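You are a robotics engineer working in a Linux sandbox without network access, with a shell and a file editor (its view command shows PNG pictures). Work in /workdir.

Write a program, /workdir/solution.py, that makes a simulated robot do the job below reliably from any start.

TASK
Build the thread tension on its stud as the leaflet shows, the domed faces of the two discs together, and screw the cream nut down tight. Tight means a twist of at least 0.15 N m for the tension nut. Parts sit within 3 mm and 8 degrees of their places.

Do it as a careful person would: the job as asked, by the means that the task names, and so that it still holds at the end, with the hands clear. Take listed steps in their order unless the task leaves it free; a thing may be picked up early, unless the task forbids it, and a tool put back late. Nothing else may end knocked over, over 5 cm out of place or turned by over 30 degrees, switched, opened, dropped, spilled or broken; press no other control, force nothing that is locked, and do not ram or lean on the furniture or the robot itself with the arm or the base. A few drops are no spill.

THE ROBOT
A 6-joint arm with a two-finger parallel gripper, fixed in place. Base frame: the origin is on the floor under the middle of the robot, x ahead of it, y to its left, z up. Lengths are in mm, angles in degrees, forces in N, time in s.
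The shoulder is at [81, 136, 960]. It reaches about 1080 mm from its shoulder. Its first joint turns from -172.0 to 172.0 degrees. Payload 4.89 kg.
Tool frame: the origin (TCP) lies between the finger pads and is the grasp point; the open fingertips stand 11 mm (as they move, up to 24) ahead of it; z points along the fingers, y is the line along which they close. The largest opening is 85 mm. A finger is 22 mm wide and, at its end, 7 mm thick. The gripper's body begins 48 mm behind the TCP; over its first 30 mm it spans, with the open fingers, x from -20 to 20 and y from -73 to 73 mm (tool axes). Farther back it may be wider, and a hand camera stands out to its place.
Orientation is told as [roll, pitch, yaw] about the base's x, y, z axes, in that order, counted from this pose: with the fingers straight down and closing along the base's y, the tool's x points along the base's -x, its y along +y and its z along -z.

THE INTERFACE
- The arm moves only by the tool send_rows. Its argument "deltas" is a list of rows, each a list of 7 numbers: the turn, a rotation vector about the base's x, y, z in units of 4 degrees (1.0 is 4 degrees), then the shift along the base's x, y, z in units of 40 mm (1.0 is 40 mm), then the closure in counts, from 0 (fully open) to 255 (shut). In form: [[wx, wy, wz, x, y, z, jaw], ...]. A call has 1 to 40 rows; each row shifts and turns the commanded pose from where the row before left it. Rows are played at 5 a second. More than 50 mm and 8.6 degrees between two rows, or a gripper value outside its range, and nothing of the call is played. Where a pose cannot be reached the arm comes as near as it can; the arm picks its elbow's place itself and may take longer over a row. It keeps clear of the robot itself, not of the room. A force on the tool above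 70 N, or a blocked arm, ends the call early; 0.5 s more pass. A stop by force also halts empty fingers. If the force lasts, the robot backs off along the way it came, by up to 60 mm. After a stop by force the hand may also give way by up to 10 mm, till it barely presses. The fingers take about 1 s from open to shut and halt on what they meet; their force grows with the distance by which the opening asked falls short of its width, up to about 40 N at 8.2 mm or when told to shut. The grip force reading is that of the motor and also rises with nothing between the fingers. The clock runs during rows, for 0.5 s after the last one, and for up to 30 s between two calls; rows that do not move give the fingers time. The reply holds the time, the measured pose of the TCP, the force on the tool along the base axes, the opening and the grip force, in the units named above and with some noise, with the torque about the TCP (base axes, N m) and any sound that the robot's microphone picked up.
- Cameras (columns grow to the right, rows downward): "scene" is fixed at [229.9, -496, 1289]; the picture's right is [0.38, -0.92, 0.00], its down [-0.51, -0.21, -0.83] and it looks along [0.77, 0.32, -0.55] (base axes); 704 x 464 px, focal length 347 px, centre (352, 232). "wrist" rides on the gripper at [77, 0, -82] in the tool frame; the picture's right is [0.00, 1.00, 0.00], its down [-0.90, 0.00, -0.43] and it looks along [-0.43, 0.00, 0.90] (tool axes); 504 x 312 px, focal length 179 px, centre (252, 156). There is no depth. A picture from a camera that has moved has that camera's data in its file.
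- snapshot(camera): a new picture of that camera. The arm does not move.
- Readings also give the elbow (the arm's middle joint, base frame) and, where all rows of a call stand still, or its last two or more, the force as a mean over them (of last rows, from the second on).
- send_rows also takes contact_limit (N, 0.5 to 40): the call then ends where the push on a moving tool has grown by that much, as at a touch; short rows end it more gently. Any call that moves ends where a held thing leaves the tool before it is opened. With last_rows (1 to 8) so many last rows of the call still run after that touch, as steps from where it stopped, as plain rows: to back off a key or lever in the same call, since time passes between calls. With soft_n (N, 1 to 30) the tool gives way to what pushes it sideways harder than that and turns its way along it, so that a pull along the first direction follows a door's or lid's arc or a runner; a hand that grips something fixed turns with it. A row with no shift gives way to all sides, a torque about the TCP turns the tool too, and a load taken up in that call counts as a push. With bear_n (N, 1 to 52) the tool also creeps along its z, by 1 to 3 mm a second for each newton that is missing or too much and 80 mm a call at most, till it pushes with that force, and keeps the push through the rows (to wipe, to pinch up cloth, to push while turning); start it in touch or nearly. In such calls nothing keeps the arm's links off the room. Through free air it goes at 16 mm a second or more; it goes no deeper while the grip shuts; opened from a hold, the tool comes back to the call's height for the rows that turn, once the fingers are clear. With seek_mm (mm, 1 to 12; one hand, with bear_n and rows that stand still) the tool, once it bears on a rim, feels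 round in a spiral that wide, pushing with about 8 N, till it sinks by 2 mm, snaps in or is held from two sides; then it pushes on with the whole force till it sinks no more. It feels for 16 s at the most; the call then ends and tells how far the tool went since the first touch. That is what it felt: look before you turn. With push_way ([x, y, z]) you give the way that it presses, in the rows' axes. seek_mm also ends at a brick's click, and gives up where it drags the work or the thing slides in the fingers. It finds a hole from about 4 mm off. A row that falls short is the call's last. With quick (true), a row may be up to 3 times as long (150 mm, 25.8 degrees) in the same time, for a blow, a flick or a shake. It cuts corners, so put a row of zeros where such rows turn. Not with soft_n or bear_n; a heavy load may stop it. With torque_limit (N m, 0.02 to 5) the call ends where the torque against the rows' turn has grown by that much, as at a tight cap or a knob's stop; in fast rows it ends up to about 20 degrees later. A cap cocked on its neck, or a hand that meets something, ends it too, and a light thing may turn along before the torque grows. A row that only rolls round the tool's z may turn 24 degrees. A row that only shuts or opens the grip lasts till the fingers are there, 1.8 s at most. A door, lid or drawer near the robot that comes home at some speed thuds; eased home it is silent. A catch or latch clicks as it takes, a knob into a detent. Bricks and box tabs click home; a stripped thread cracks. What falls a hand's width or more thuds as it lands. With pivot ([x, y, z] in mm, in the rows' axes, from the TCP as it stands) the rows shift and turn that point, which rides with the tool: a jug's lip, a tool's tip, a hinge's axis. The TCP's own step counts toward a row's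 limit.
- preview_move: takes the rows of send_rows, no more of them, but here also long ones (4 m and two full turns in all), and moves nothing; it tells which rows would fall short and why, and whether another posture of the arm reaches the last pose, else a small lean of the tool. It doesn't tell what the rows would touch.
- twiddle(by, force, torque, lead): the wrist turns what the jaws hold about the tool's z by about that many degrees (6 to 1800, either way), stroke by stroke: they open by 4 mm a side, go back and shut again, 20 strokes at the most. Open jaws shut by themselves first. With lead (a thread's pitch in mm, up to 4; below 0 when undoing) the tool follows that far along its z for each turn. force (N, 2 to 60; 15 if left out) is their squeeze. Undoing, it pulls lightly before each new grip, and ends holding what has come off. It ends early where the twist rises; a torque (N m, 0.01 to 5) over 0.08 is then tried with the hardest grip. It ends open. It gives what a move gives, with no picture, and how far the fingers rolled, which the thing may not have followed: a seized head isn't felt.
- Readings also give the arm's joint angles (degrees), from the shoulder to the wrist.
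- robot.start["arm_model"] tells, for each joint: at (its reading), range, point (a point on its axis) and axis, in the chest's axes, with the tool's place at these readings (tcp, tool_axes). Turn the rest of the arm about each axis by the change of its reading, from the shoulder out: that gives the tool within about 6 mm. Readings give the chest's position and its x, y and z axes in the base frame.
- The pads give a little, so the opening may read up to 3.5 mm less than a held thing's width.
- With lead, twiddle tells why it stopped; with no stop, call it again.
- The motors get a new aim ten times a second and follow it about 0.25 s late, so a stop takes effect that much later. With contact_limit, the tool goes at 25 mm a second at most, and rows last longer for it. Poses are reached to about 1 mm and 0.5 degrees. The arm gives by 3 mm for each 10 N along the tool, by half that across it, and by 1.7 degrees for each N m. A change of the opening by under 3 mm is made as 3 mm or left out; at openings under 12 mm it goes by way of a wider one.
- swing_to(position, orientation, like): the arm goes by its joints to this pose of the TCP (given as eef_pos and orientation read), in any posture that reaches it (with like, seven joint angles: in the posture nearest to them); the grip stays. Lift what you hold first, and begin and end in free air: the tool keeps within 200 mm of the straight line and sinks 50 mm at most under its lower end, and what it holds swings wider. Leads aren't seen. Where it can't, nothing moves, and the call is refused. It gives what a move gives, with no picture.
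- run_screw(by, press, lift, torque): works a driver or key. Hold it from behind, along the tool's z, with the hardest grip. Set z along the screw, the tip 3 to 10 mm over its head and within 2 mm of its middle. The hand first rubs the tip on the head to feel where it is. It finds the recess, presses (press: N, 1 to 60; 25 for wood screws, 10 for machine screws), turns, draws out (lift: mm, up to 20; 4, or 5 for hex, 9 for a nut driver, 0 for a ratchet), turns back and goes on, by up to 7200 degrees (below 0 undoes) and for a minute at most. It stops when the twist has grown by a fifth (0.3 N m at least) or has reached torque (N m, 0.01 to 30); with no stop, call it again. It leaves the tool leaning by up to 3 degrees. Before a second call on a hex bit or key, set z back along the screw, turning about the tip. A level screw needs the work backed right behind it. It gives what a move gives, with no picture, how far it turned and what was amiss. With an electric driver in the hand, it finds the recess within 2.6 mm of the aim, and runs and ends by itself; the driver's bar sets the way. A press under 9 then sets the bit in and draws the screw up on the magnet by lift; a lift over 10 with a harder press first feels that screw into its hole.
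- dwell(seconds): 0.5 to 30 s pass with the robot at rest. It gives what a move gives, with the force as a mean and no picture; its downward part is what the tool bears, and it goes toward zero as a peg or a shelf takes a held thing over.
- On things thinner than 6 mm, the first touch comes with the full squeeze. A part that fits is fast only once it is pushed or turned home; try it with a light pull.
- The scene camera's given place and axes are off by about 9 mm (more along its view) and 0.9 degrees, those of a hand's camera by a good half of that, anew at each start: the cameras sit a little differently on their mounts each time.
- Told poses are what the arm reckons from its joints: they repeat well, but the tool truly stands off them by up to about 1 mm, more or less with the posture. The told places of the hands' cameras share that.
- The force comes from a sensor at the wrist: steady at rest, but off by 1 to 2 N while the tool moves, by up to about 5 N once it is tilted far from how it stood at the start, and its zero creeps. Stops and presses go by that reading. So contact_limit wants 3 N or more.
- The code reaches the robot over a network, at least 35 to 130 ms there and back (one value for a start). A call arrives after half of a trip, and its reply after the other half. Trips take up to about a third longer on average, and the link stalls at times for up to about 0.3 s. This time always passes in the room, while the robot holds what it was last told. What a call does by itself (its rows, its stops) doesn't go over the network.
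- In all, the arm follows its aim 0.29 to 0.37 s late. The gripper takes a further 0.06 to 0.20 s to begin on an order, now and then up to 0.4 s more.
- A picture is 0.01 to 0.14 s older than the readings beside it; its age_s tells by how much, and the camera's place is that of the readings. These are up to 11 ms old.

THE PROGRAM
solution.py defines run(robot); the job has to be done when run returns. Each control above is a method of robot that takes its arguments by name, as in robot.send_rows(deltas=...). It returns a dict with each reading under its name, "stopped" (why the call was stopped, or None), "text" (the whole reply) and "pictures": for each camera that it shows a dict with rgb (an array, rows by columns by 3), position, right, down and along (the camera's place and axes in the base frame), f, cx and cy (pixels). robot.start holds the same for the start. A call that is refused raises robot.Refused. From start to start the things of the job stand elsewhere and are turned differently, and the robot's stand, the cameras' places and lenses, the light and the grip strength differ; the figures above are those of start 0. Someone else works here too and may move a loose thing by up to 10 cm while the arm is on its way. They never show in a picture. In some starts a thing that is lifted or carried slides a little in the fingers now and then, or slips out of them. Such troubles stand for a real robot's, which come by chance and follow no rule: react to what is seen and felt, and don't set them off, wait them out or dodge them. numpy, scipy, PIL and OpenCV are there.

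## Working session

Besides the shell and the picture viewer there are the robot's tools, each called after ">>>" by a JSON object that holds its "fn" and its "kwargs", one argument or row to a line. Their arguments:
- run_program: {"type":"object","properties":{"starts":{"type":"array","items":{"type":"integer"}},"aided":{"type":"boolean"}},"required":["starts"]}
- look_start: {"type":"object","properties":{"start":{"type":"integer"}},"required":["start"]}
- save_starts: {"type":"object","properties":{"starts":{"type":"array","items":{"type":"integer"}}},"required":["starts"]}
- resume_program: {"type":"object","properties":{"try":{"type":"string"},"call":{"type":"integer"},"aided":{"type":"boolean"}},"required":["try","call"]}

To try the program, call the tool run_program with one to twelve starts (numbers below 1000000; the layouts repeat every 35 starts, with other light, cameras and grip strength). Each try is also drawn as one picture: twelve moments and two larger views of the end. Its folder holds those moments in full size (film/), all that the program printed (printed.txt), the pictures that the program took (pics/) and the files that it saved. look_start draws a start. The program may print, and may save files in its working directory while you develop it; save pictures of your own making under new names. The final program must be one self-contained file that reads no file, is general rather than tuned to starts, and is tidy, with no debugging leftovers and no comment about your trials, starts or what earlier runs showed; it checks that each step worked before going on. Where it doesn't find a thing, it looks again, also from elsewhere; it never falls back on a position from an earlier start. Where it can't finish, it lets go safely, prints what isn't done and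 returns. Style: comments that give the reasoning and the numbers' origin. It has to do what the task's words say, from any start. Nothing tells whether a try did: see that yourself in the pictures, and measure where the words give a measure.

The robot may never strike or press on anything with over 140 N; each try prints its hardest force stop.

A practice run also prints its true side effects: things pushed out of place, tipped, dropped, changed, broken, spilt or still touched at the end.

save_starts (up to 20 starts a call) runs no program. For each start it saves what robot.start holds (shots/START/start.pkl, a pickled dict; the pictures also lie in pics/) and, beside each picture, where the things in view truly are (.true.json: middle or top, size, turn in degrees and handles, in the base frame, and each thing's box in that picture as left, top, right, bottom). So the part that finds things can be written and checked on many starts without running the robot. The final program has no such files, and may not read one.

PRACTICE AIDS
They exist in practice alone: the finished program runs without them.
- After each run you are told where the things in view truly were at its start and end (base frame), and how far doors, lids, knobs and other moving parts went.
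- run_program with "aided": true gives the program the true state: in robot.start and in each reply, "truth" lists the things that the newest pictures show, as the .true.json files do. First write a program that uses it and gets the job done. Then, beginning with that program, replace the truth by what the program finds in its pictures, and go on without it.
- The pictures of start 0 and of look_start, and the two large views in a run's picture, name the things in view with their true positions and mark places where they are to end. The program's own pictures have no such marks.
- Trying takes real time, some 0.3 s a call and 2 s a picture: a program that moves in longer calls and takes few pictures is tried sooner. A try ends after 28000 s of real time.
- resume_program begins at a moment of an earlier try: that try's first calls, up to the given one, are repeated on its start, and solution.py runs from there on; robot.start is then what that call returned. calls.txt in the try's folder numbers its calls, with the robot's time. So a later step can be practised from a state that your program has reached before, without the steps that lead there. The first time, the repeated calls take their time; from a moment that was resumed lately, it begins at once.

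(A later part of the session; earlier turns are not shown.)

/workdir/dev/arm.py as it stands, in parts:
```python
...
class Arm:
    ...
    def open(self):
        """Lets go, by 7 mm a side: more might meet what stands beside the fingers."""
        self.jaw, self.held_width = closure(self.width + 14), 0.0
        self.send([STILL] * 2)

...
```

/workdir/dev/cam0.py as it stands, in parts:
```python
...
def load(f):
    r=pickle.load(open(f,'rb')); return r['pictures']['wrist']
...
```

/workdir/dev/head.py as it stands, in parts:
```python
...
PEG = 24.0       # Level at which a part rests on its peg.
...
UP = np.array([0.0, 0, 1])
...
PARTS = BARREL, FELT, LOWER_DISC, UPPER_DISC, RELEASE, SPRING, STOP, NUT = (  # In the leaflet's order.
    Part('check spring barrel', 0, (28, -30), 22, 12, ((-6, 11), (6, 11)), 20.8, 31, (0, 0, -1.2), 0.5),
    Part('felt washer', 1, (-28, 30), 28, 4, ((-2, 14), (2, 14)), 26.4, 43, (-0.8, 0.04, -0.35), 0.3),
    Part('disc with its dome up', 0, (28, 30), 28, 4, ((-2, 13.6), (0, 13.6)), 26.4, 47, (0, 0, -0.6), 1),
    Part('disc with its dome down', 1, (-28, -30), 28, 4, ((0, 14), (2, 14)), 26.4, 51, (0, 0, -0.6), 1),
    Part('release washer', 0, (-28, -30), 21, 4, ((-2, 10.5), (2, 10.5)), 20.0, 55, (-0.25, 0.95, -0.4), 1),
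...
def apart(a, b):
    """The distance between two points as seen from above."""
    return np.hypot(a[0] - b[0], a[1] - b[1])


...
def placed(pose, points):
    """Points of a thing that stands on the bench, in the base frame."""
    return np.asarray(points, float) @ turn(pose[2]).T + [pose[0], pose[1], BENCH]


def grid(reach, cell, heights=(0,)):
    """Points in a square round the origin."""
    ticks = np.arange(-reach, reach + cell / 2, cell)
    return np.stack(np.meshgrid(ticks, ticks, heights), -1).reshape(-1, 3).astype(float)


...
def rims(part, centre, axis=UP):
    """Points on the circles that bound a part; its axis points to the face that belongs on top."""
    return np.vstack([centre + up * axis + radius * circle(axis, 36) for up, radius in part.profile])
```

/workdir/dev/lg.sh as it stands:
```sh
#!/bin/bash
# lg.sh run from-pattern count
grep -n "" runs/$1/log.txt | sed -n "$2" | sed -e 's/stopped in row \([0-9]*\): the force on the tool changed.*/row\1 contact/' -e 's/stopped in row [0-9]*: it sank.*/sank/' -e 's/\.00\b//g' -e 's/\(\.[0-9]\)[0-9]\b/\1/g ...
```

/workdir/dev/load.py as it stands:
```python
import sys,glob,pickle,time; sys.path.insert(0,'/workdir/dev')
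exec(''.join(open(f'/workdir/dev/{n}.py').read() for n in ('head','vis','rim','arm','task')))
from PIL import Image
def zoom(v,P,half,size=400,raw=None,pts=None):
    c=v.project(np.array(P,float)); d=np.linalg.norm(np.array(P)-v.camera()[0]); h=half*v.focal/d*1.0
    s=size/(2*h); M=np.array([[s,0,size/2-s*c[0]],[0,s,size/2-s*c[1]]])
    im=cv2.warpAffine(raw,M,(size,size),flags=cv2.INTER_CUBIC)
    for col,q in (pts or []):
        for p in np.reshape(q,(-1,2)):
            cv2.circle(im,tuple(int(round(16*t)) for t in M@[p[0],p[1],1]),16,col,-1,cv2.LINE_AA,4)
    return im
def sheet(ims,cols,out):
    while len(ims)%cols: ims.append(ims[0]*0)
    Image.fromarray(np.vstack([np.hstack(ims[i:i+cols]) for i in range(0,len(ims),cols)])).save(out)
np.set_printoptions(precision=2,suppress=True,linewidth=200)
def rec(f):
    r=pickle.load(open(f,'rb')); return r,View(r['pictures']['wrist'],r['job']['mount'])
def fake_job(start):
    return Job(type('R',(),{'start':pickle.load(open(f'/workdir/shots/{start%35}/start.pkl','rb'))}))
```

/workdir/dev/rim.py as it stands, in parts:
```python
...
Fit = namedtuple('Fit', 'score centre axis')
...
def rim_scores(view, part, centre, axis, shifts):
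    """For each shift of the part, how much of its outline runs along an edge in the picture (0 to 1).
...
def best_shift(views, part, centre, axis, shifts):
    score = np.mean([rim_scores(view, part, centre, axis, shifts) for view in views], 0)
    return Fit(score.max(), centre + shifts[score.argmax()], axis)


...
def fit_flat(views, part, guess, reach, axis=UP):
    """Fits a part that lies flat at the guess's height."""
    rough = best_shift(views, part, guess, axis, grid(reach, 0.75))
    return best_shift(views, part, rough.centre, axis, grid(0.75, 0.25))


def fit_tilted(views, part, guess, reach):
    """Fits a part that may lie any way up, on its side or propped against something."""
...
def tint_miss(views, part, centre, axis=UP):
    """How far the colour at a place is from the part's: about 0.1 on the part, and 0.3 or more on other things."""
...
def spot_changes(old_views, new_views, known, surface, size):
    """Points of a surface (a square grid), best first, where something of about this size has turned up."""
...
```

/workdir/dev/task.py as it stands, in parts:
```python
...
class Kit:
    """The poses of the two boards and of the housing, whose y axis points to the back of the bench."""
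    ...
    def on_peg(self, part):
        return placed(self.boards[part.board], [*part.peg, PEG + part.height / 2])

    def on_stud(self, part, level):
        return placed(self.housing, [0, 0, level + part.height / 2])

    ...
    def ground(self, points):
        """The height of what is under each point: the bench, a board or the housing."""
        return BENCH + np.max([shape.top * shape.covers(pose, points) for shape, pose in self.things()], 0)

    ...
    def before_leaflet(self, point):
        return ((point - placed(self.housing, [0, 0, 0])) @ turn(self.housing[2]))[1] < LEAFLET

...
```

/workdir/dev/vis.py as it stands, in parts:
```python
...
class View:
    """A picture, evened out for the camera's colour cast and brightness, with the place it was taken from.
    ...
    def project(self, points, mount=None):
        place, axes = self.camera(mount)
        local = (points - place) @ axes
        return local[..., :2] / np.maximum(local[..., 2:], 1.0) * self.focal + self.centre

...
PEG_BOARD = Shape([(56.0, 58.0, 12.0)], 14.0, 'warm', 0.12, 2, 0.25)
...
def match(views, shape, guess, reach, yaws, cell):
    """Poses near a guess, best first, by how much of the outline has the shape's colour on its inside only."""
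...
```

```bash
cd /workdir && cat dev/debug.py; ls runs/045_start3 | head -30; grep -n "DROP" runs/045_start3/log.txt runs/045_start22/log.txt runs/045_start14/log.txt | cut -c1-200
```

```text
# ---- development only ----
import pickle, sys
np.set_printoptions(precision=2, suppress=True, linewidth=250)
LOG = open('log.txt', 'w')
DBG = {'n': 0}
def fmt(x):
    if isinstance(x, Part): return x.name.replace(' ', '_')
    if isinstance(x, View): return 'view'
    if isinstance(x, (float, np.floating)): return '%.2f' % x
    if isinstance(x, np.ndarray): return ' '.join(str(x.ravel()).split())
    if isinstance(x, (tuple, list)): return '(' + ', '.join(fmt(y) for y in x[:6]) + ')'
    return str(x)
def note(*a):
    print(*[fmt(x) for x in a], file=LOG, flush=True)
def show(tag):
    l = DBG['job'].arm.reading
    note('  >', tag, l['time'], l['eef_pos'], l['orientation'], 'F', l.get('mean force', l['force']), 'w', l['gripper_width'], l['grip_force'], (l['stopped'] or '')[:90], l.get('sound', ''))
_init, _send = Job.__init__, Arm.send
def init(self, robot):
    _init(self, robot); DBG['job'] = self
def snap(self):
    tag = sys._getframe(1).f_code.co_name
    r = self.robot.snapshot(camera='wrist')
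    DBG['truth'] = r.get('truth'); DBG['n'] += 1; DBG['tag'] = '%03d_%s' % (DBG['n'], tag)
    r['arm'] = {k: v for k, v in self.arm.reading.items() if k not in ('pictures', 'truth')}
    r['job'] = dict(mount=self.mount, boards=self.kit and list(self.kit.boards), housing=self.kit and self.kit.housing, done=self.fitted)
    pickle.dump(r, open(DBG['tag'] + '.pkl', 'wb'))
    return View(r['pictures']['wrist'], self.mount)
def send(self, rows, **k):
    try: ok = _send(self, rows, **k)
    except (Mishap, Trouble) as m:
        show('MISHAP '+str(m)[:30]); raise
    if not ok or self.reading.get('sound'): show('seek' if 'seek_mm' in k else 'STOP')
    return ok
Job.__init__, Job.snap, Arm.send = init, snap, send
def true_of(part):
    return [(np.array(t['centre']), t['tilt']) for t in DBG.get('truth') or [] if t['name'].split()[-1] in part.name and (t['name'] == part.name or 'disc' in part.name)]
def logged(name, args=True, truth=False):
    f = getattr(Job, name)
    def g(self, *a, **k):
        try: r = f(self, *a, **k)
        except Exception as e:
            note(name, 'RAISED', repr(e)[:100]); raise
        note(name, *(a if args else ()), '->', r, *(['truth', DBG['tag'], true_of(a[0])] if truth else []))
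        return r
    setattr(Job, name, g)
for n in ('fit', 'take', 'fetch', 'feel_down', 'ease_down', 'turn_over', 'set_down', 'relocate', 'tighten', 'grip', 'feel_top', 'check_stack'): logged(n)
for n in ('search', 'inspect'): logged(n, truth=True)
logged('choose', False)
_like, _adjust, _shut = likeness, adjust, Arm.shut
def likeness(v, p, g):
    r = _like(v, p, g); note('likeness', p, r[0], r[1] - g); return r
def adjust(views, shapes, *a, **k):
    r = _adjust(views, shapes, *a, **k)
    if len(shapes) == 3: note('survey', r, views[0].mount)
    return r
def shut(self, slowly=False):
    _shut(self, slowly); show('shut')
Arm.shut = shut
_drawn = Arm.travel
def travel(self, place, yaw, pitch, opening=None):
    moves = []; _move = self.move
    self.move = lambda *a, **k: (moves.append(1), _move(*a, **k))[1]
    low = self.place[2] < CARRY - 3
    try: _drawn(self, place, yaw, pitch, opening)
    finally: del self.move
    if len(moves) > 1 + low + (place[2] < CARRY) + (pitch > 45): note('DETOUR', np.array(place), yaw, pitch)
Arm.travel = travel
001_sightings.pkl
002_look_at.pkl
003_look_at.pkl
004_look_at.pkl
005_look_at.pkl
006_look_at.pkl
007_take.pkl
008_take.pkl
009_look_at.pkl
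010_take.pkl
011_look_at.pkl
012_look_at.pkl
013_look_at.pkl
014_look_at.pkl
015_look_at.pkl
016_look_at.pkl
017_look_at.pkl
018_look_at.pkl
019_take.pkl
020_take.pkl
021_look_at.pkl
022_take.pkl
023_look_at.pkl
024_look_at.pkl
025_look_at.pkl
026_look_at.pkl
027_look_at.pkl
028_take.pkl
029_look_at.pkl
030_take.pkl
runs/045_start3/log.txt:7:DROP check_spring_barrel [ 560.5 -428.5 873.2]
runs/045_start3/log.txt:36:DROP felt_washer [ 900.1 -454.9 873.4]
runs/045_start22/log.txt:7:DROP check_spring_barrel [315.2 611.9 873.1]
runs/045_start22/log.txt:63:DROP felt_washer [384.4 827.5 872.4]
runs/045_start22/log.txt:92:DROP disc_with_its_dome_up [352.8 620.5 872.6]
runs/045_start22/log.txt:122:DROP disc_with_its_dome_down [366.1 774.9 873. ]
runs/045_start14/log.txt:7:DROP check_spring_barrel [ 630.5 -395.9 873.1]
runs/045_start14/log.txt:35:DROP felt_washer [ 844.1 -440.1 873. ]
runs/045_start14/log.txt:73:DROP disc_with_its_dome_up [ 745. -480.7 873. ]
runs/045_start14/log.txt:117:DROP disc_with_its_dome_down [ 834.3 -419.1 872. ]
runs/045_start14/log.txt:148:DROP release_washer [ 691.7 -413.6 873. ]
runs/045_start14/log.txt:177:DROP cone_spring [ 802.2 -416.4 873.5]
runs/045_start14/log.txt:256:DROP stop_washer [ 735.2 -474.2 873.9]
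runs/045_start14/log.txt:288:DROP tension_nut [ 799.4 -435.3 872.9]
```

```bash
cd /workdir && n=$(grep -n "DROP" runs/045_start3/log.txt | tail -1 | cut -d: -f1); dev/lg.sh 045_start3 "$n,\$p" 260 | head -50
```

```text
36:DROP felt_washer [ 900.1 -454.9 873.4]
37:choose -> (0, [ 718.9 -485.9 843.0], 113.5, 30)
38:  > MISHAP it slipped out of the fingers 157.6 (715.7, -487.7, 872.8) (-0.2, 30.1, 113.3) F (0.9, -0.3, -1.2) w 0 26.1  
39:choose -> (3.2, [ 947.2 -446.4 780.9 ], 134.4, 30)
42:choose -> (3.2, [ 946.8 -445.9 780.9 ], 134.4, 30)
45:search felt_washer -> None truth 027_look_at (([ 919. -460. 765.], 42))
46:fetch felt_washer -> False
47:  > STOP 217.6 (720.4, -488.9, 806.9) (-0.2, -0.3, -32.6) F (0.5, -0.6, 0.2) w 14.5 0.1 row12 contact
48:feel_top felt_washer 47 -> 43.1
49:check_stack RAISED Mishap('it is not on the stud')
50:choose -> (3.2, [ 946.8 -445.9 780.9 ], 134.4, 30)
51:DETOUR [ 946.8 -445.9 815.9 ] 134.4 30
54:choose -> (3.2, [ 947.0 -446.0 780.9 ], 134.3, 30)
57:search felt_washer -> None truth 035_look_at (([ 919. -460. 765.], 42))
58:fetch felt_washer -> False
59:  > STOP 291.4 (720, -488.1, 807.3) (0.1, 0, -32.4) F (0.6, -0.3, 1.2) w 14.5 0 row11 contact
60:feel_top felt_washer 47 -> 43.4
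61:check_stack RAISED Mishap('it is not on the stud')
62:choose -> (3.2, [ 947.0 -446.0 780.9 ], 134.3, 30)
63:DETOUR [ 947.0 -446.0 815.9 ] 134.3 30
66:choose -> (3.2, [ 946.9 -446.1 780.9 ], 134.5, 30)
69:search felt_washer -> None truth 043_look_at (([ 919. -460. 765.], 42))
70:fetch felt_washer -> False
71:  > STOP 365.6 (720, -488.4, 807) (-0.1, 0, -32.7) F (0.9, -0.3, 0.9) w 14.1 0.1 row12 contact
72:feel_top felt_washer 47 -> 43.2
73:check_stack RAISED Mishap('it is not on the stud')
```

```bash
cd /workdir && n=$(grep -n "DROP" runs/045_start22/log.txt | tail -1 | cut -d: -f1); dev/lg.sh 045_start22 "$n,\$p" 260 | head -70
```

```text
122:DROP disc_with_its_dome_down [366.1 774.9 873. ]
123:choose -> (0, [386.9 718.1 843.2 ], 215.4, 30)
124:  > MISHAP it slipped out of the fingers 575.7 (388.9, 715.3, 872.5) (0.1, 30.2, -144.6) F (0.3, 0.6, 0.6) w 0 19.6  
125:choose -> (9.5, [324.8 881.3 780.9 ], 184.8, 30)
128:choose -> (9.5, [324.7 881.0 780.9 ], 184.8, 30)
131:inspect disc_with_its_dome_down [379.5 799.2 747. ] -> (0.6, [379.5 798.7 748.5 ], [-0.2 0.5 -0.8]) truth 078_look_at ()
132:search disc_with_its_dome_down -> (0.6, [379.5 798.7 748.5 ], [-0.2 0.5 -0.8]) truth 078_look_at ()
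134:turn_over disc_with_its_dome_down [379.5 798.7 748.5 ] [-0.2 0.5 -0.8] 144.6 -> False
135:choose -> (250.9, [377.9 801.9 777.2 ], -63.6, 15)
136:DETOUR [377.9 801.9 812.2 ] -63.6 15
137:  > shut 635.5 (378.4, 801.7, 778.7) (-0.1, 15.2, -63.7) F (0.6, -0.0, 1.7) w 0 13.9  
138:grip [379.5 798.7 748.5 ] (250.9, [377.9 801.9 777.2 ], -63.6, 15) False -> True
139:fetch RAISED Mishap('it could not be gripped')
140:choose -> (9.5, [324.7 881.0 780.9 ], 184.8, 30)
141:DETOUR [324.7 881.0 815.9 ] 184.8 30
144:choose -> (9.5, [324.7 881.4 780.9 ], 184.9, 30)
147:inspect disc_with_its_dome_down [377.3 798.0 742. ] -> (0.6, [378.3 798.5 738. ], [-0.2 0.2 0.9]) truth 089_look_at ()
148:search disc_with_its_dome_down -> (0.6, [378.3 798.5 738. ], [-0.2 0.2 0.9]) truth 089_look_at ()
149:choose -> (369.7, [380.5 795.8 759.1], 129.6, 15)
150:  > STOP 719.9 (381.3, 796.3, 764.5) (0, 15.1, 129.7) F (0.7, 0.5, 1.5) w 38 0.3 row4 contact
151:grip [378.3 798.5 738. ] (369.7, [380.5 795.8 759.1], 129.6, 15) False -> False
152:fetch RAISED Mishap('it could not be gripped')
153:choose -> (9.5, [324.7 881.4 780.9 ], 184.9, 30)
156:choose -> (9.5, [324.3 881.7 780.9 ], 184.8, 30)
159:inspect disc_with_its_dome_down [376.8 798.2 742. ] -> (0.5, [378.3 798.7 742. ], [-0. -0. -1.]) truth 100_look_at ()
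160:search disc_with_its_dome_down -> (0.5, [378.3 798.7 742. ], [-0. -0. -1.]) truth 100_look_at ()
162:turn_over disc_with_its_dome_down [378.3 798.7 742. ] [-0. -0. -1.] 180 -> False
163:choose -> (377.3, [380.0 795.7 765.6 ], 120, 15)
164:  > STOP 789.5 (380, 795.9, 764.4) (0, 15.2, 120.4) F (0.1, -0.1, 0.9) w 38 0.1 row18 contact
165:  > STOP 798.2 (380.2, 797, 766) (-0.1, 15.4, 120.5) F (-0.3, 0.8, 8.4) w 26 1 stopped in row 2: the held thing left the tool; the commanded pose is now the measured one 
166:  > shut 800.1 (379.7, 797.7, 769.7) (-0.2, 15.3, 120.5) F (-0.5, 0.2, 6.7) w 0 14.2  
167:grip [378.3 798.7 742. ] (377.3, [380.0 795.7 765.6 ], 120, 15) True -> True
168:fetch RAISED Mishap('it could not be gripped')
169:choose -> (9.5, [324.3 881.7 780.9 ], 184.8, 30)
170:DETOUR [324.3 881.7 815.9 ] 184.8 30
173:choose -> (9.5, [324.6 881.5 780.9 ], 184.8, 30)
176:search disc_with_its_dome_down -> None truth 108_look_at (([388. 720. 789.], 0), ([385. 799. 742.], 0))
177:fetch disc_with_its_dome_down -> False
178:  > STOP 861.1 (389.3, 720.2, 815.1) (0, 0.2, 70.3) F (0.3, -0.2, 0.9) w 14.4 0 row12 contact
179:feel_top disc_with_its_dome_down 55 -> 51.2
180:check_stack RAISED Mishap('it is not on the stud')
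181:choose -> (9.5, [324.6 881.5 780.9 ], 184.8, 30)
184:choose -> (9.5, [324.7 881.7 780.9 ], 184.8, 30)
187:search disc_with_its_dome_down -> None truth 116_look_at (([388. 720. 789.], 0), ([385. 799. 742.], 0))
188:fetch disc_with_its_dome_down -> False
189:  > STOP 925.3 (389, 719.6, 815.1) (-0.1, -0.1, 70.1) F (0.5, -0.7, 0.1) w 14.4 0.1 row14 contact
190:feel_top disc_with_its_dome_down 55 -> 51.2
191:check_stack RAISED Mishap('it is not on the stud')
192:choose -> (9.5, [324.7 881.7 780.9 ], 184.8, 30)
195:choose -> (9.5, [324.5 881.6 780.9 ], 184.8, 30)
198:search disc_with_its_dome_down -> None truth 124_look_at (([388. 720. 789.], 0), ([385. 799. 742.], 0))
199:fetch disc_with_its_dome_down -> False
200:  > STOP 995.5 (388.8, 719.9, 815.2) (0, -0.2, 70.2) F (0.5, -0.3, 0.7) w 14 0 row11 contact
201:feel_top disc_with_its_dome_down 55 -> 51.4
202:check_stack RAISED Mishap('it is not on the stud')
```

```bash
cd /workdir && n=$(grep -n "DROP" runs/045_start14/log.txt | tail -1 | cut -d: -f1); dev/lg.sh 045_start14 "$n,\$p" 260 | head -60
```

```text
288:DROP tension_nut [ 799.4 -435.3 872.9]
289:choose -> (0, [ 768.8 -485.2 842.8], 115.5, 30)
290:  > MISHAP it slipped out of the fingers 1413.1 (766.4, -487.3, 872.8) (0.3, 30.1, 115.9) F (-0.5, -0.1, 1.7) w 0 35.7  
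291:choose -> (2.1, [ 817.2 -408.6 781.0], 130.2, 30)
294:choose -> (2.1, [ 816.8 -408.4 781.0], 130.2, 30)
297:inspect tension_nut [ 807.2 -456.7 754.5 ] -> (0.7, [ 807.2 -454.2 753. ], [0.0 1. 0.0]) truth 160_look_at (([ 808. -455. 753.], 90))
298:search tension_nut -> (0.7, [ 807.2 -454.2 753. ], [0.0 1. 0.0]) truth 160_look_at (([ 808. -455. 753.], 90))
300:turn_over tension_nut [ 807.2 -454.2 753. ] [0.0 1. 0.0] 89.1 -> False
301:choose -> (209.5, [ 807.2 -454.2 764.3], 55.3, 0)
302:  > STOP 1460.3 (807.1, -454, 776.4) (0.4, -0.3, 55.4) F (-0.2, -0.8, 2.2) w 35.2 0.7 row3 contact
303:grip [ 807.2 -454.2 753. ] (209.5, [ 807.2 -454.2 764.3], 55.3, 0) False -> False
304:fetch RAISED Mishap('it could not be gripped')
305:choose -> (2.1, [ 816.8 -408.4 781.0], 130.2, 30)
308:choose -> (2.1, [ 816.9 -408.3 781.0], 130.3, 30)
311:inspect tension_nut [ 807.2 -456.7 754.5 ] -> (0.7, [ 807.7 -456.2 751. ], [ 0.1 0.9 -0.1 ]) truth 171_look_at (([ 808. -455. 753.], 90))
312:search tension_nut -> (0.7, [ 807.7 -456.2 751. ], [ 0.1 0.9 -0.1 ]) truth 171_look_at (([ 808. -455. 753.], 90))
314:turn_over tension_nut [ 807.7 -456.2 751. ] [-0.1 -0.9 0.1 ] 84.4 -> False
315:choose -> (357.1, [ 807.7 -456.2 761.8], 53.6, 0)
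316:  > STOP 1509.2 (808.1, -455.6, 776.8) (0.1, 0.1, 53.8) F (-0.3, -0.8, 2.3) w 34.6 0.1 row3 contact
317:grip [ 807.7 -456.2 751. ] (357.1, [ 807.7 -456.2 761.8], 53.6, 0) False -> False
318:fetch RAISED Mishap('it could not be gripped')
319:choose -> (2.1, [ 816.9 -408.3 781.0], 130.3, 30)
322:choose -> (2.1, [ 817.1 -408.7 781.0], 130.2, 30)
325:inspect tension_nut [ 806.7 -456.2 756. ] -> (0.7, [ 807.2 -454.2 752.5 ], [-0.0 -1. -0.0]) truth 182_look_at (([ 808. -455. 753.], 90))
326:search tension_nut -> (0.7, [ 807.2 -454.2 752.5 ], [-0.0 -1. -0.0]) truth 182_look_at (([ 808. -455. 753.], 90))
328:turn_over tension_nut [ 807.2 -454.2 752.5 ] [0.0 1. 0.0] 89.1 -> False
329:choose -> (285.1, [ 807.8 -445.2 784.4], 86.4, 45)
330:  > shut 1559.9 (808.2, -445.4, 788.8) (0.1, 45.7, 86.4) F (-1.8, -0.6, 7.8) w 0 33.4  
331:grip [ 807.2 -454.2 752.5 ] (285.1, [ 807.8 -445.2 784.4], 86.4, 45) False -> True
332:fetch RAISED Mishap('it could not be gripped')
333:choose -> (2.1, [ 817.1 -408.7 781.0], 130.2, 30)
336:choose -> (2.1, [ 817.1 -408.1 781.0], 130.1, 30)
339:inspect tension_nut [ 808.2 -456.2 755.5 ] -> (0.7, [ 808.7 -454.2 753. ], [-0.0 -1. -0.0]) truth 193_look_at (([ 809. -455. 753.], 90))
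340:search tension_nut -> (0.7, [ 808.7 -454.2 753. ], [-0.0 -1. -0.0]) truth 193_look_at (([ 809. -455. 753.], 90))
342:turn_over tension_nut [ 808.7 -454.2 753. ] [0.0 1. 0.0] 88.5 -> False
343:choose -> (407.7, [ 809.4 -445.2 784.9], 85.5, 45)
344:  > shut 1616.8 (809.5, -446.1, 788.7) (0.2, 45.4, 85.3) F (-2.3, -0.0, 6.5) w 0 34.1  
345:grip [ 808.7 -454.2 753. ] (407.7, [ 809.4 -445.2 784.9], 85.5, 45) False -> True
346:fetch RAISED Mishap('it could not be gripped')
347:choose -> (2.1, [ 817.1 -408.1 781.0], 130.1, 30)
350:choose -> (2.1, [ 816.8 -408.6 781.0], 130.3, 30)
353:inspect tension_nut [ 806.7 -456.2 755. ] -> (0.7, [ 807.2 -454.2 753. ], [-0.0 -1. -0.0]) truth 204_look_at (([ 808. -455. 753.], 90))
354:search tension_nut -> (0.7, [ 807.2 -454.2 753. ], [-0.0 -1. -0.0]) truth 204_look_at (([ 808. -455. 753.], 90))
356:turn_over tension_nut [ 807.2 -454.2 753. ] [0.0 1. 0.0] 88.8 -> False
357:choose -> (518.8, [ 807.2 -454.2 764.3 ], 55.8, 0)
358:  > STOP 1667.5 (807.3, -454.8, 776.7) (0, 0, 56) F (0, -0.9, 0.9) w 34.9 0 row3 contact
359:grip [ 807.2 -454.2 753. ] (518.8, [ 807.2 -454.2 764.3 ], 55.8, 0) False -> False
360:fetch RAISED Mishap('it could not be gripped')
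361:choose -> (2.1, [ 816.8 -408.6 781.0], 130.3, 30)
364:choose -> (2.1, [ 817.1 -408.2 781.0], 130.2, 30)
367:inspect tension_nut [ 806.7 -456.2 755.5 ] -> (0.7, [ 807.2 -455.7 751.5 ], [ 0.1 0.9 -0.1]) truth 215_look_at (([ 808. -455. 753.], 90))
368:search tension_nut -> (0.7, [ 807.2 -455.7 751.5 ], [ 0.1 0.9 -0.1]) truth 215_look_at (([ 808. -455. 753.], 90))
370:turn_over tension_nut [ 807.2 -455.7 751.5 ] [-0.1 -0.9 0.1] 83.7 -> False
371:choose -> (622.9, [ 807.2 -455.7 762.3], 81.7, 0)
372:  > STOP 1715 (807.4, -455.3, 790.9) (-0.1, 0.1, 81.8) F (-0.8, -1.8, 1.1) w 34.9 0.1 row3 contact
373:  > STOP 1716.2 (807.4, -455.4, 790.9) (-0.1, 0.1, 81.8) F (-0.9, -0.7, 1.3) w 34.9 0.1 row2 contact
374:grip [ 807.2 -455.7 751.5 ] (622.9, [ 807.2 -455.7 762.3], 81.7, 0) False -> False
375:fetch RAISED Mishap('it could not be gripped')
376:choose -> (2.1, [ 817.1 -408.2 781.0], 130.2, 30)
379:choose -> (2.1, [ 817.1 -408.2 781.0], 130.2, 30)
```

```bash
cd /workdir && cat > dev/crop.py <<'EOF'
import sys,pickle,numpy as np,cv2,glob
sys.path.insert(0,'/workdir/dev')
src=''.join(open(f'/workdir/dev/{n}.py').read() for n in ('head','vis','rim','arm','task'))
exec(src)
def crops(run,nums,pt,half=45,scale=3):
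    out=[]
    for n in nums:
        r=pickle.load(open(glob.glob(f'/workdir/runs/{run}/{n:03d}_*.pkl')[0],'rb'))
        v=View(r['pictures']['wrist'],r['job']['mount'])
        p=np.round(v.project(np.array(pt,float))).astype(int)
        im=np.pad(np.asarray(r['pictures']['wrist']['rgb']),((400,400),(400,400),(0,0)))
        p=np.clip(p,-300,700)
        c=im[p[1]+400-half:p[1]+400+half,p[0]+400-half:p[0]+400+half]
        out.append(cv2.resize(c,None,fx=scale,fy=scale,interpolation=cv2.INTER_CUBIC))
    return np.hstack(out)
if __name__=='__main__':
    a=crops('045_start3',range(23,28),[919,-460,765])
    b=crops('045_start22',range(104,109),[385,799,742])
    c=crops('045_start14',range(156,161),[808,-455,753])
    cv2.imwrite('/workdir/dev/c045.png',np.vstack([a,b,c])[...,::-1])
EOF
python3 dev/crop.py
```

```text
(no output)
```

View /workdir/dev/c045.png

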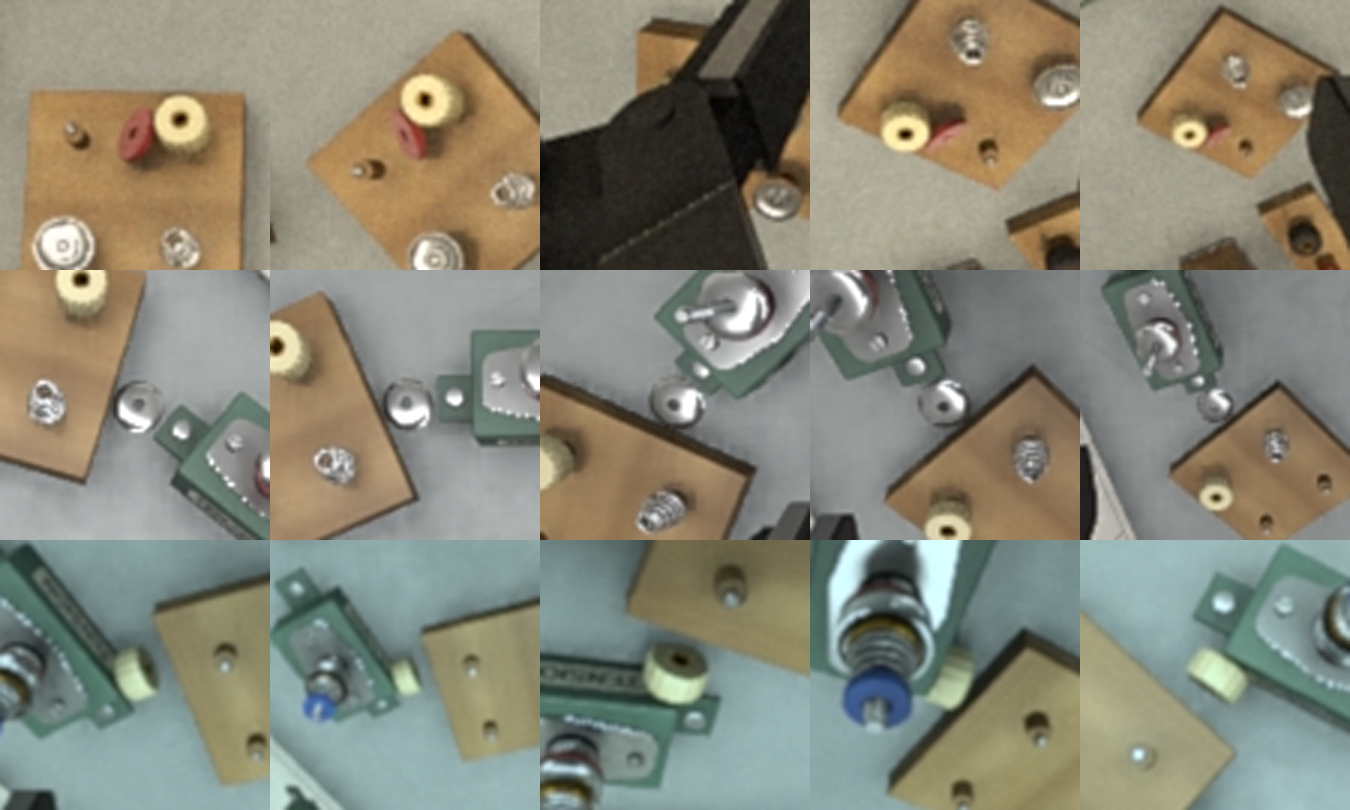

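```bash
cd /workdir && cat > dev/t30.py <<'EOF'
import sys,pickle,numpy as np,cv2,glob
src=''.join(open(f'/workdir/dev/{n}.py').read() for n in ('head','vis','rim','arm','task'))
exec(src)
np.set_printoptions(precision=2,suppress=True)
def load(run,n): return pickle.load(open(glob.glob(f'/workdir/runs/{run}/{n:03d}_*.pkl')[0],'rb'))
def case(run,last,truth):
    r=load(run,last); j=r['job']; part=PARTS[j['done']]
    old=[View(load(run,n)['pictures']['wrist'],j['mount']) for n in range(2,7)]
    new=[View(load(run,n)['pictures']['wrist'],j['mount']) for n in range(last-4,last+1)][::-1]
    kit=Kit(j['boards'],j['housing']); kit.waiting=list(PARTS[j['done']+1:])
    known = ([rims(other, kit.on_peg(other)) for other in PARTS if other not in kit.waiting]
                 + [rims(other, kit.on_stud(other, other.seat)) for other in PARTS[:j['done']]])
    surface = placed(kit.housing, grid(450, 2.5)).reshape(361, 361, 3)
    surface[..., 2] = kit.ground(surface) + part.height / 2
    spots = [spot for spot in spot_changes(old, new, known, surface, part.diameter) if kit.before_leaflet(spot)]
    print(run,part.name,len(spots))
    for g in spots[:12]:
        print(g, round(apart(g,truth),1))
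        if apart(g,truth)<25:
            for fit in fit_flat(new, part, g, 9), fit_tilted(new, part, g, 9):
                o=best_shift(old, part, fit.centre, fit.axis, grid(1, 1)).score
                print('   ',fit,'old',o,'tint',tint_miss(new, part, *fit[1:]),[round(tint_miss([v], part, *fit[1:]),2) for v in new])
case('045_start3',27,[919,-460,765])
case('045_start22',108,[385,799,742])
case('045_start22',116,[385,799,742])
EOF
python3 dev/t30.py
```

```text
045_start3 felt washer 7
[ 915.26 -455.76  756.  ] 5.7
    Fit(score=np.float32(0.3548045), centre=array([ 916.01, -460.01,  756.  ]), axis=array([0., 0., 1.])) old 0.12315768 tint 0.3657825287916506 [np.float64(0.37), np.float64(0.4), np.float64(0.61), np.float64(0.34), np.float64(0.25)]
    Fit(score=np.float32(0.502606), centre=array([ 906.26, -456.26,  760.5 ]), axis=array([-0.7 ,  0.66, -0.28])) old 0.17351656 tint 0.45774456415613596 [np.float64(0.45), np.float64(0.47), np.float64(0.61), np.float64(0.44), np.float64(0.46)]
[ 517.77 -410.62  756.  ] 404.3
[422.89 -93.08 742.  ] 617.1
[392.91 -38.07 742.  ] 674.4
[537.9  -58.12 742.  ] 553.8
[1170.31 -308.35  742.  ] 293.5
[1040.27 -415.81  742.  ] 129.1
045_start22 disc with its dome down 7
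[306.36 612.16 756.  ] 202.7
[323.42 872.19 756.  ] 95.6
[380.88 894.79 756.  ] 95.9
[381.04 799.79 742.  ] 4.0
    Fit(score=np.float32(0.5022918), centre=array([384.54, 798.54, 742.  ]), axis=array([0., 0., 1.])) old 0.26279882 tint 0.02522887429909401 [np.float64(0.01), np.float64(0.02), np.float64(0.03), np.float64(0.03), np.float64(0.03)]
    Fit(score=np.float32(0.7382774), centre=array([374.54, 809.29, 751.5 ]), axis=array([ 0.34, -0.89, -0.32])) old 0.71832526 tint 0.3016463140368764 [np.float64(0.3), np.float64(0.33), np.float64(0.38), np.float64(0.21), np.float64(0.16)]
[383.7  709.79 773.  ] 89.2
[336.43 569.71 756.  ] 234.4
[273.95 559.6  756.  ] 263.9
045_start22 disc with its dome down 8
[306.36 612.16 756.  ] 202.7
[325.92 872.19 756.  ] 94.1
[380.88 894.79 756.  ] 95.9
[381.04 799.79 742.  ] 4.0
    Fit(score=np.float32(0.46905646), centre=array([384.29, 799.04, 742.  ]), axis=array([0., 0., 1.])) old 0.24568196 tint 0.02720194680847143 [np.float64(0.01), np.float64(0.01), np.float64(0.03), np.float64(0.03), np.float64(0.03)]
    Fit(score=np.float32(0.7703414), centre=array([372.04, 808.79, 750.5 ]), axis=array([ 0.38, -0.87, -0.3 ])) old 0.74965185 tint 0.3004464241292136 [np.float64(0.3), np.float64(0.32), np.float64(0.37), np.float64(0.23), np.float64(0.18)]
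[383.7  709.79 773.  ] 89.2
[336.43 569.71 756.  ] 234.4
[273.94 562.1  756.  ] 261.6
[ 317.92 1169.68  742.  ] 376.7
```

```bash
cd /workdir && cat dev/t25.py; cat dev/ed.py; for d in runs/0[34]*; do n=$(grep -c "^search" $d/log.txt 2>/dev/null); [ "$n" != "" ] && [ "$n" != 0 ] && echo -n "$(basename $d):$n "; done; nproc
```

```text
exec(open('/workdir/dev/load.py').read())
d=sys.argv[1]; last=int(sys.argv[2]); part=PARTS[int(sys.argv[3])]; true=np.array(eval(sys.argv[4]),float)
F=sorted(glob.glob(d+'/[0-9]*.pkl'))
r,_=rec(F[last-1]); mount=r['job']['mount']
def V(f): return View(pickle.load(open(f,'rb'))['pictures']['wrist'],mount)
old=[V(f) for f in F[1:6]]; new=[V(f) for f in F[last-5:last]][::-1]
kit=Kit(r['job']['boards'],r['job']['housing']); n=r['job']['done']; kit.waiting=list(PARTS[n+1:])
known=([rims(o,kit.on_peg(o)) for o in PARTS if o not in kit.waiting]+[rims(o,kit.on_stud(o,o.seat)) for o in PARTS[:n]])
surface=placed(kit.housing,grid(450,2.5)).reshape(361,361,3); surface[...,2]=kit.ground(surface)+part.height/2
G=spot_changes(old,new,known,surface,part.diameter); print(len(G),G[:8])
for g in list(G[:3])+[true]:
    for fit in fit_flat(new,part,g,9),fit_tilted(new,part,g,9):
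        print(g,fit,'old %.2f tint %.2f'%(best_shift(old,part,fit.centre,fit.axis,grid(1,1)).score,tint_miss(new,part,*fit[1:])))
sheet([zoom(v,true,40,240,pickle.load(open(f,'rb'))['pictures']['wrist']['rgb']) for v,f in zip(new,F[last-5:last][::-1])],5,'dev/m1.png')
def edit(p, pairs):
    s=open(p).read()
    for a,b in pairs:
        assert s.count(a)==1,(p,a,s.count(a))
        s=s.replace(a,b)
    open(p,'w').write(s)
def between(p,a,b):
    s=open(p).read(); i=s.index(a); return s[i:s.index(b,i)]
034_start108:7 034_start129:7 034_start132:7 034_start135:7 035_start141:1 039_start3:1 043_start12:16 043_start15:32 043_start20:13 043_start27:30 043_start31:27 043_start9:11 045_start14:24 045_start22:12 045_start3:4 045_start30:18 2
```

```bash
cd /workdir && cat > dev/t31.py <<'EOF'
# offline benchmark of the search: present fit against a fit on the gain itself
import sys,pickle,numpy as np,cv2,glob,re,os,time
cv2.setNumThreads(1)
src=''.join(open(f'/workdir/dev/{n}.py').read() for n in ('head','vis','rim','arm','task'))
exec(src)
np.set_printoptions(precision=2,suppress=True)
def load(run,n): return pickle.load(open(glob.glob(f'{run}/{n:03d}_*.pkl')[0],'rb'))
_bs=best_shift
class Both(list): pass
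def best_shift(views, part, centre, axis, shifts):
    if not isinstance(views,Both): return _bs(views,part,centre,axis,shifts)
    new,old=views
    score=np.mean([rim_scores(v, part, centre, axis, shifts) for v in new],0)-np.mean([rim_scores(v, part, centre, axis, shifts) for v in old],0)
    return Fit(score.max(), centre + shifts[score.argmax()], axis)
def cases():
    for run in sorted(glob.glob('/workdir/runs/04[35]*')):
        prev=None
        for l in open(run+'/log.txt'):
            m=re.match(r'search (\S+) -> (None|\().*truth (\d+)_',l)
            if m: yield run,int(m[3])-(0 if m[2]=='None' else 3)
def case(a):
    run,last=a
    R=[load(run,n) for n in range(last-4,last+1)][::-1]
    j=R[0]['job']; part=PARTS[j['done']]
    old=[View(load(run,n)['pictures']['wrist'],j['mount']) for n in range(2,7)]
    new=[View(r['pictures']['wrist'],j['mount']) for r in R]
    kit=Kit(j['boards'],j['housing']); kit.waiting=list(PARTS[j['done']+1:])
    T=[(np.array(t['centre']),t['tilt']) for r in R for t in r['truth'] if t['name']==part.name or 'disc' in part.name and t['name']=='tension disc']
    T=[t for t in T if apart(t[0],kit.housing)>5 and all(apart(t[0],kit.on_peg(o))>5 for o in kit.waiting)]
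    known = ([rims(other, kit.on_peg(other)) for other in PARTS if other not in kit.waiting]
                 + [rims(other, kit.on_stud(other, other.seat)) for other in PARTS[:j['done']]])
    surface = placed(kit.housing, grid(450, 2.5)).reshape(361, 361, 3)
    surface[..., 2] = kit.ground(surface) + part.height / 2
    spots = [spot for spot in spot_changes(old, new, known, surface, part.diameter) if kit.before_leaflet(spot)]
    taken = [kit.housing] + [kit.on_peg(other) for other in kit.waiting]
    out=[]
    for g in [*spots[:4], kit.on_peg(part) - (PEG - PEG_BOARD.top) * UP]:
        for mode,views in (0,new),(1,Both([new,old])):
            for fit in fit_flat(views, part, g, 9), fit_tilted(views, part, g, 9):
                gain=_bs(new,part,fit.centre,fit.axis,np.zeros((1,3))).score-_bs(old, part, fit.centre, fit.axis, grid(1, 1)).score
                out.append((mode,fit.score,gain,tint_miss(new, part, *fit[1:]),min(apart(fit.centre,p) for p in taken),fit.centre,fit.axis))
    return dict(run=run,last=last,part=part.name,T=T[:1],out=out)
if __name__=='__main__':
    from multiprocessing import Pool
    C=list(cases()); print(len(C),flush=True)
    t=time.time()
    with Pool(2) as p: res=p.map(case,C[::int(sys.argv[1])],1)
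    print(time.time()-t)
    pickle.dump(res,open('/workdir/dev/t31.pkl','wb'))
EOF
OMP_NUM_THREADS=1 OPENBLAS_NUM_THREADS=1 python3 dev/t31.py 40
```

```text
187
117.3420922756195
```

```bash
cd /workdir && cp dev/final_v3.py solution.py && OMP_NUM_THREADS=1 OPENBLAS_NUM_THREADS=1 python3 dev/t31.py 2
```

```text
187
Still running in the background as job /tmp/bash_jobs.1000/6c5c820057a2 (pid 11267).
```

```bash
cd /workdir; cat /tmp/bash_jobs.1000/6c5c820057a2/stdout /tmp/bash_jobs.1000/6c5c820057a2/stderr; cat /tmp/bash_jobs.1000/6c5c820057a2/rc 2>/dev/null; ps aux | grep t31 | head -5; cmp solution.py dev/final_v3.py && echo "final in place"
```

```text
187
1817.402503490448
0
agent    11813  0.0  0.0   4320  2624 ?        S    20:42   0:00 grep t31
final in place
```

```bash
cd /workdir && cat > dev/t32.py <<'EOF'
import pickle,numpy as np
np.set_printoptions(precision=1,suppress=True)
res=pickle.load(open('/workdir/dev/t31.pkl','rb'))
n=[0,0];tot=0;good=[[],[]];bad=[[],[]]
for r in res:
    T=r['T'][0] if r['T'] else None
    line=[];flag=False
    for mode in 0,1:
        c=[(o[2] if mode==0 else o[1],o) for o in r['out'] if o[0]==mode and o[3]<0.35 and o[4]>10]
        near=[s for s,o in c if T is not None and np.hypot(*(o[5]-T[0])[:2])<6]
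        far=[s for s,o in c if T is None or np.hypot(*(o[5]-T[0])[:2])>=20]
        g,b=max(near,default=0),max(far,default=0)
        if T is not None: good[mode].append(g)
        bad[mode].append(b)
        line.append('%.2f/%.2f'%(g,b)); flag|= g<0.33 or b>0.2
    if flag: print(r['run'][-11:],r['last'],r['part'][:24],T,*line)
for m in 0,1: print(m,len(good[m]),np.round(np.sort(good[m])[:16],2).tolist(),np.round(np.sort(bad[m])[-12:],2).tolist())
EOF
python3 dev/t32.py | sed 's/array//g'
```

```text
043_start12 55 disc with its dome up (([311., 720., 742.]), 0) 0.77/0.06 0.77/0.26
043_start12 78 disc with its dome down (([469., 777., 742.]), 0) 0.00/0.07 0.00/0.27
043_start12 100 disc with its dome down (([469., 777., 742.]), 0) 0.00/0.08 0.00/0.26
043_start12 122 disc with its dome down (([469., 777., 742.]), 0) 0.52/0.04 0.56/0.25
043_start12 144 disc with its dome down (([469., 777., 742.]), 0) 0.45/0.11 0.51/0.22
043_start12 166 disc with its dome down (([469., 777., 742.]), 0) 0.44/-0.03 0.50/0.24
043_start15 60 disc with its dome up (([ 664., -410.,  742.]), 0) 0.49/0.13 0.61/0.24
043_start15 82 disc with its dome up (([ 664., -410.,  742.]), 0) 0.53/0.09 0.62/0.23
043_start15 104 disc with its dome up (([ 667., -401.,  742.]), 0) 0.59/0.08 0.62/0.22
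043_start15 124 disc with its dome down None 0.00/0.44 0.00/0.46
043_start15 143 disc with its dome down None 0.00/0.77 0.00/0.77
043_start15 165 disc with its dome down None 0.00/0.75 0.00/0.75
043_start15 185 release washer (([ 644., -357.,  756.]), 180) 0.81/0.16 0.83/0.26
043_start20 15 check spring barrel (([681.,  51.,   6.]), 0) 0.00/0.03 0.00/0.11
043_start20 54 felt washer None 0.00/0.00 0.00/0.00
043_start20 70 felt washer None 0.00/0.00 0.00/0.00
043_start20 86 felt washer None 0.00/0.00 0.00/0.00
043_start20 102 felt washer None 0.00/0.00 0.00/0.00
043_start20 118 felt washer None 0.00/0.00 0.00/0.00
043_start27 63 disc with its dome up None 0.00/0.54 0.00/0.56
043_start27 82 disc with its dome up None 0.00/0.67 0.00/0.68
043_start27 104 disc with its dome up None 0.00/0.65 0.00/0.66
043_start27 126 disc with its dome up None 0.00/0.09 0.00/0.17
043_start27 146 disc with its dome down None 0.00/0.61 0.00/0.63
043_start27 166 release washer (([ 547., -487.,  742.]), 0) 0.72/0.13 0.77/0.23
043_start27 222 stop washer None 0.00/0.00 0.00/0.00
043_start27 238 stop washer None 0.00/0.00 0.00/0.00
043_start27 254 stop washer None 0.00/0.00 0.00/0.00
043_start27 270 stop washer None 0.00/0.00 0.00/0.00
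043_start27 286 stop washer None 0.00/0.00 0.00/0.00
043_start31 174 disc with its dome down None 0.00/0.72 0.00/0.74
043_start31 196 release washer (([ 457., -491.,  756.]), 0) 0.64/0.12 0.65/0.23
/043_start9 59 disc with its dome down (([ 878., -383.,  756.]), 180) 0.42/0.18 0.45/0.29
/043_start9 99 cone spring (([ 721., -357.,  748.]), 0) 0.46/-0.02 0.46/0.20
/043_start9 123 tension nut (([ 787., -372.,  746.]), 0) 0.76/0.13 0.77/0.22
045_start14 70 disc with its dome down (([ 848., -408.,  756.]), 180) 0.44/0.14 0.45/0.21
045_start14 113 cone spring (([ 745., -398.,  748.]), 111) 0.56/0.50 0.57/0.56
045_start14 129 cone spring (([ 742., -388.,  748.]), 0) 0.00/0.21 0.00/0.13
045_start22 23 check spring barrel (([309., 720., 750.]), 90) 0.93/0.25 0.93/0.28
045_start22 39 check spring barrel (([306., 719., 746.]), 0) 0.97/0.23 0.97/0.27
045_start22 63 disc with its dome up None 0.00/0.30 0.00/0.36
045_start22 86 disc with its dome down (([378., 797., 742.]), 0) 0.28/0.18 0.49/0.25
045_start22 108 disc with its dome down (([385., 799., 742.]), 0) 0.24/0.18 0.51/0.26
045_start22 124 disc with its dome down (([385., 799., 742.]), 0) 0.23/0.20 0.53/0.25
/045_start3 27 felt washer (([ 919., -460.,  765.]), 42) 0.00/0.00 0.00/0.00
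/045_start3 43 felt washer (([ 919., -460.,  765.]), 42) 0.00/0.00 0.00/0.00
045_start30 66 disc with its dome up (([ 628., -430.,  742.]), 180) 0.58/0.11 0.60/0.25
045_start30 124 disc with its dome down (([ 784., -411.,  742.]), 180) 0.00/0.09 0.00/0.23
045_start30 164 cone spring (([ 724., -343.,  748.]), 0) 0.00/0.15 0.00/0.20
045_start30 188 tension nut (([ 822., -423.,  760.]), 0) 0.47/0.05 0.66/0.21
0 74 [0.0, 0.0, 0.0, 0.0, 0.0, 0.0, 0.0, 0.0, 0.23, 0.24, 0.28, 0.42, 0.44, 0.44, 0.45, 0.46] [0.23, 0.25, 0.3, 0.44, 0.5, 0.54, 0.61, 0.65, 0.67, 0.72, 0.75, 0.77]
1 74 [0.0, 0.0, 0.0, 0.0, 0.0, 0.0, 0.0, 0.0, 0.45, 0.45, 0.46, 0.49, 0.5, 0.51, 0.51, 0.51] [0.28, 0.29, 0.36, 0.46, 0.56, 0.56, 0.63, 0.66, 0.68, 0.74, 0.75, 0.77]
```

```bash
cd /workdir && cat > dev/t33.py <<'EOF'
import pickle,numpy as np
np.set_printoptions(precision=1,suppress=True)
res=pickle.load(open('/workdir/dev/t31.pkl','rb'))
for r in res:
    key=(r['run'].split('/')[-1],r['last'])
    if key in [('045_start3',27),('045_start14',113),('045_start14',129),('045_start30',164),('045_start22',63),('043_start15',124),('043_start27',63)]:
        print(key,r['part'],r['T'])
        for o in sorted((o for o in r['out'] if o[0]==1),key=lambda o:-o[1])[:3]:
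            print('    %.2f tint %.2f taken %.0f'%(o[1],o[3],o[4]),o[5],o[6])
EOF
python3 dev/t33.py; grep -h "^search" runs/045_start22/log.txt | sed -n 5,6p | cut -c1-200; grep -h "^search" runs/043_start15/log.txt | grep -E "truth 12[4-9]" | cut -c1-220;  grep -h "^search" runs/043_start27/log.txt | grep -E "truth 06" | cut -c1-220; grep -h "^search cone" runs/045_start14/log.txt runs/045_start30/log.txt | cut -c1-200
```

```text
('043_start15', 124) disc with its dome down []
    0.46 tint 0.04 taken 26 [ 822.9 -376.6  749.5] [0.2 0.4 0.9]
    0.37 tint 0.04 taken 23 [ 822.9 -373.6  756. ] [0. 0. 1.]
    0.25 tint 0.26 taken 49 [ 854.7 -325.7  762. ] [ 0.1 -0.9 -0.3]
('043_start27', 63) disc with its dome up []
    0.56 tint 0.02 taken 25 [ 522.2 -490.1  754.5] [-0.2 -0.1  1. ]
    0.45 tint 0.02 taken 25 [ 522.  -490.1  756. ] [0. 0. 1.]
    0.23 tint 0.37 taken 46 [ 809.1 -460.4  759. ] [-0.6  0.6 -0.5]
('045_start14', 113) cone spring [(array([ 745., -398.,  748.]), 111)]
    0.57 tint 0.03 taken 75 [ 744.5 -398.6  745.5] [-0.4 -0.8 -0.5]
    0.56 tint 0.21 taken 10 [ 808.6 -410.7  772. ] [-0.5 -0.3  0.8]
    0.50 tint 0.03 taken 73 [ 746.7 -396.3  748. ] [0. 0. 1.]
('045_start14', 129) cone spring [(array([ 742., -388.,  748.]), 0)]
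    0.56 tint 0.21 taken 10 [ 809.1 -411.7  771. ] [-0.5 -0.4  0.8]
    0.47 tint 0.08 taken 4 [ 767.4 -485.   776. ] [-0.7  0.1  0.7]
    0.29 tint 0.18 taken 4 [ 767.1 -485.2  779. ] [0. 0. 1.]
('045_start22', 63) disc with its dome up []
    0.74 tint 0.95 taken 0 [388.7 720.3 779.5] [ 0.5  0.1 -0.9]
    0.58 tint 0.91 taken 1 [389.9 719.5 773. ] [0. 0. 1.]
    0.36 tint 0.02 taken 25 [347.4 603.2 753. ] [-0.2 -0.3  0.9]
('045_start3', 27) felt washer [(array([ 919., -460.,  765.]), 42)]
    0.42 tint 0.44 taken 20 [ 912.8 -458.8  757. ] [-0.9  0.2 -0.2]
    0.25 tint 0.37 taken 22 [ 916. -460.  756.] [0. 0. 1.]
    0.24 tint 0.45 taken 51 [ 941.5 -446.   751.5] [ 0.  -1.  -0.2]
('045_start30', 164) cone spring [(array([ 724., -343.,  748.]), 0)]
    0.69 tint 0.94 taken 2 [ 719.4 -439.   791.5] [-0.1 -0.2 -1. ]
    0.33 tint 0.30 taken 4 [ 717.2 -435.2  779. ] [0. 0. 1.]
    0.20 tint 0.34 taken 48 [ 888.9 -414.7  755. ] [ 0.7 -0.4  0.6]
search felt_washer -> (0.85, [360.7 856.75 756. ], [0. 0. 1.]) truth 054_look_at (([361. 857. 756.], 180))
search disc_with_its_dome_up -> (0.51, [348.37 603.23 756. ], [0. 0. 1.]) truth 066_look_at ()
search disc_with_its_dome_down -> (0.60, [ 823.66 -373.87 756. ], [-0. -0. -1.]) truth 127_look_at ()
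search disc_with_its_dome_up -> (0.58, [ 523.24 -490.1 746. ], [ 0.02 -0.75 0.66]) truth 066_look_at ()
search cone_spring -> (0.51, [ 754.34 -365.78 748. ], [0. 0. 1.]) truth 097_look_at (([ 755. -368. 748.], 111))
search cone_spring -> (0.38, [ 724.7 -334.65 748. ], [-0. -0. -1.]) truth 108_look_at ()
search cone_spring -> (0.62, [ 743.98 -398.56 746.5 ], [-0.49 -0.75 -0.45]) truth 116_look_at (([ 745. -398. 748.], 111))
search cone_spring -> (0.60, [ 740.5 -397.59 744. ], [ 0.06 0.91 -0.42]) truth 124_look_at (([ 741. -398. 748.], 111))
search cone_spring -> (0.37, [ 741.2 -387.31 748. ], [0. 0. 1.]) truth 132_look_at (([ 742. -388. 748.], 0))
search cone_spring -> (0.58, [ 874.44 -396.17 757.5 ], [-0.68 0.73 0.01]) truth 151_look_at (([ 874. -397. 762.], 111))
search cone_spring -> (0.74, [ 719.98 -356.99 748. ], [-0.16 0.92 -0.36]) truth 159_look_at (([ 720. -358. 748.], 111))
search cone_spring -> (0.52, [ 723.5 -342.5 748. ], [0. 0. 1.]) truth 167_look_at (([ 724. -343. 748.], 0))
```

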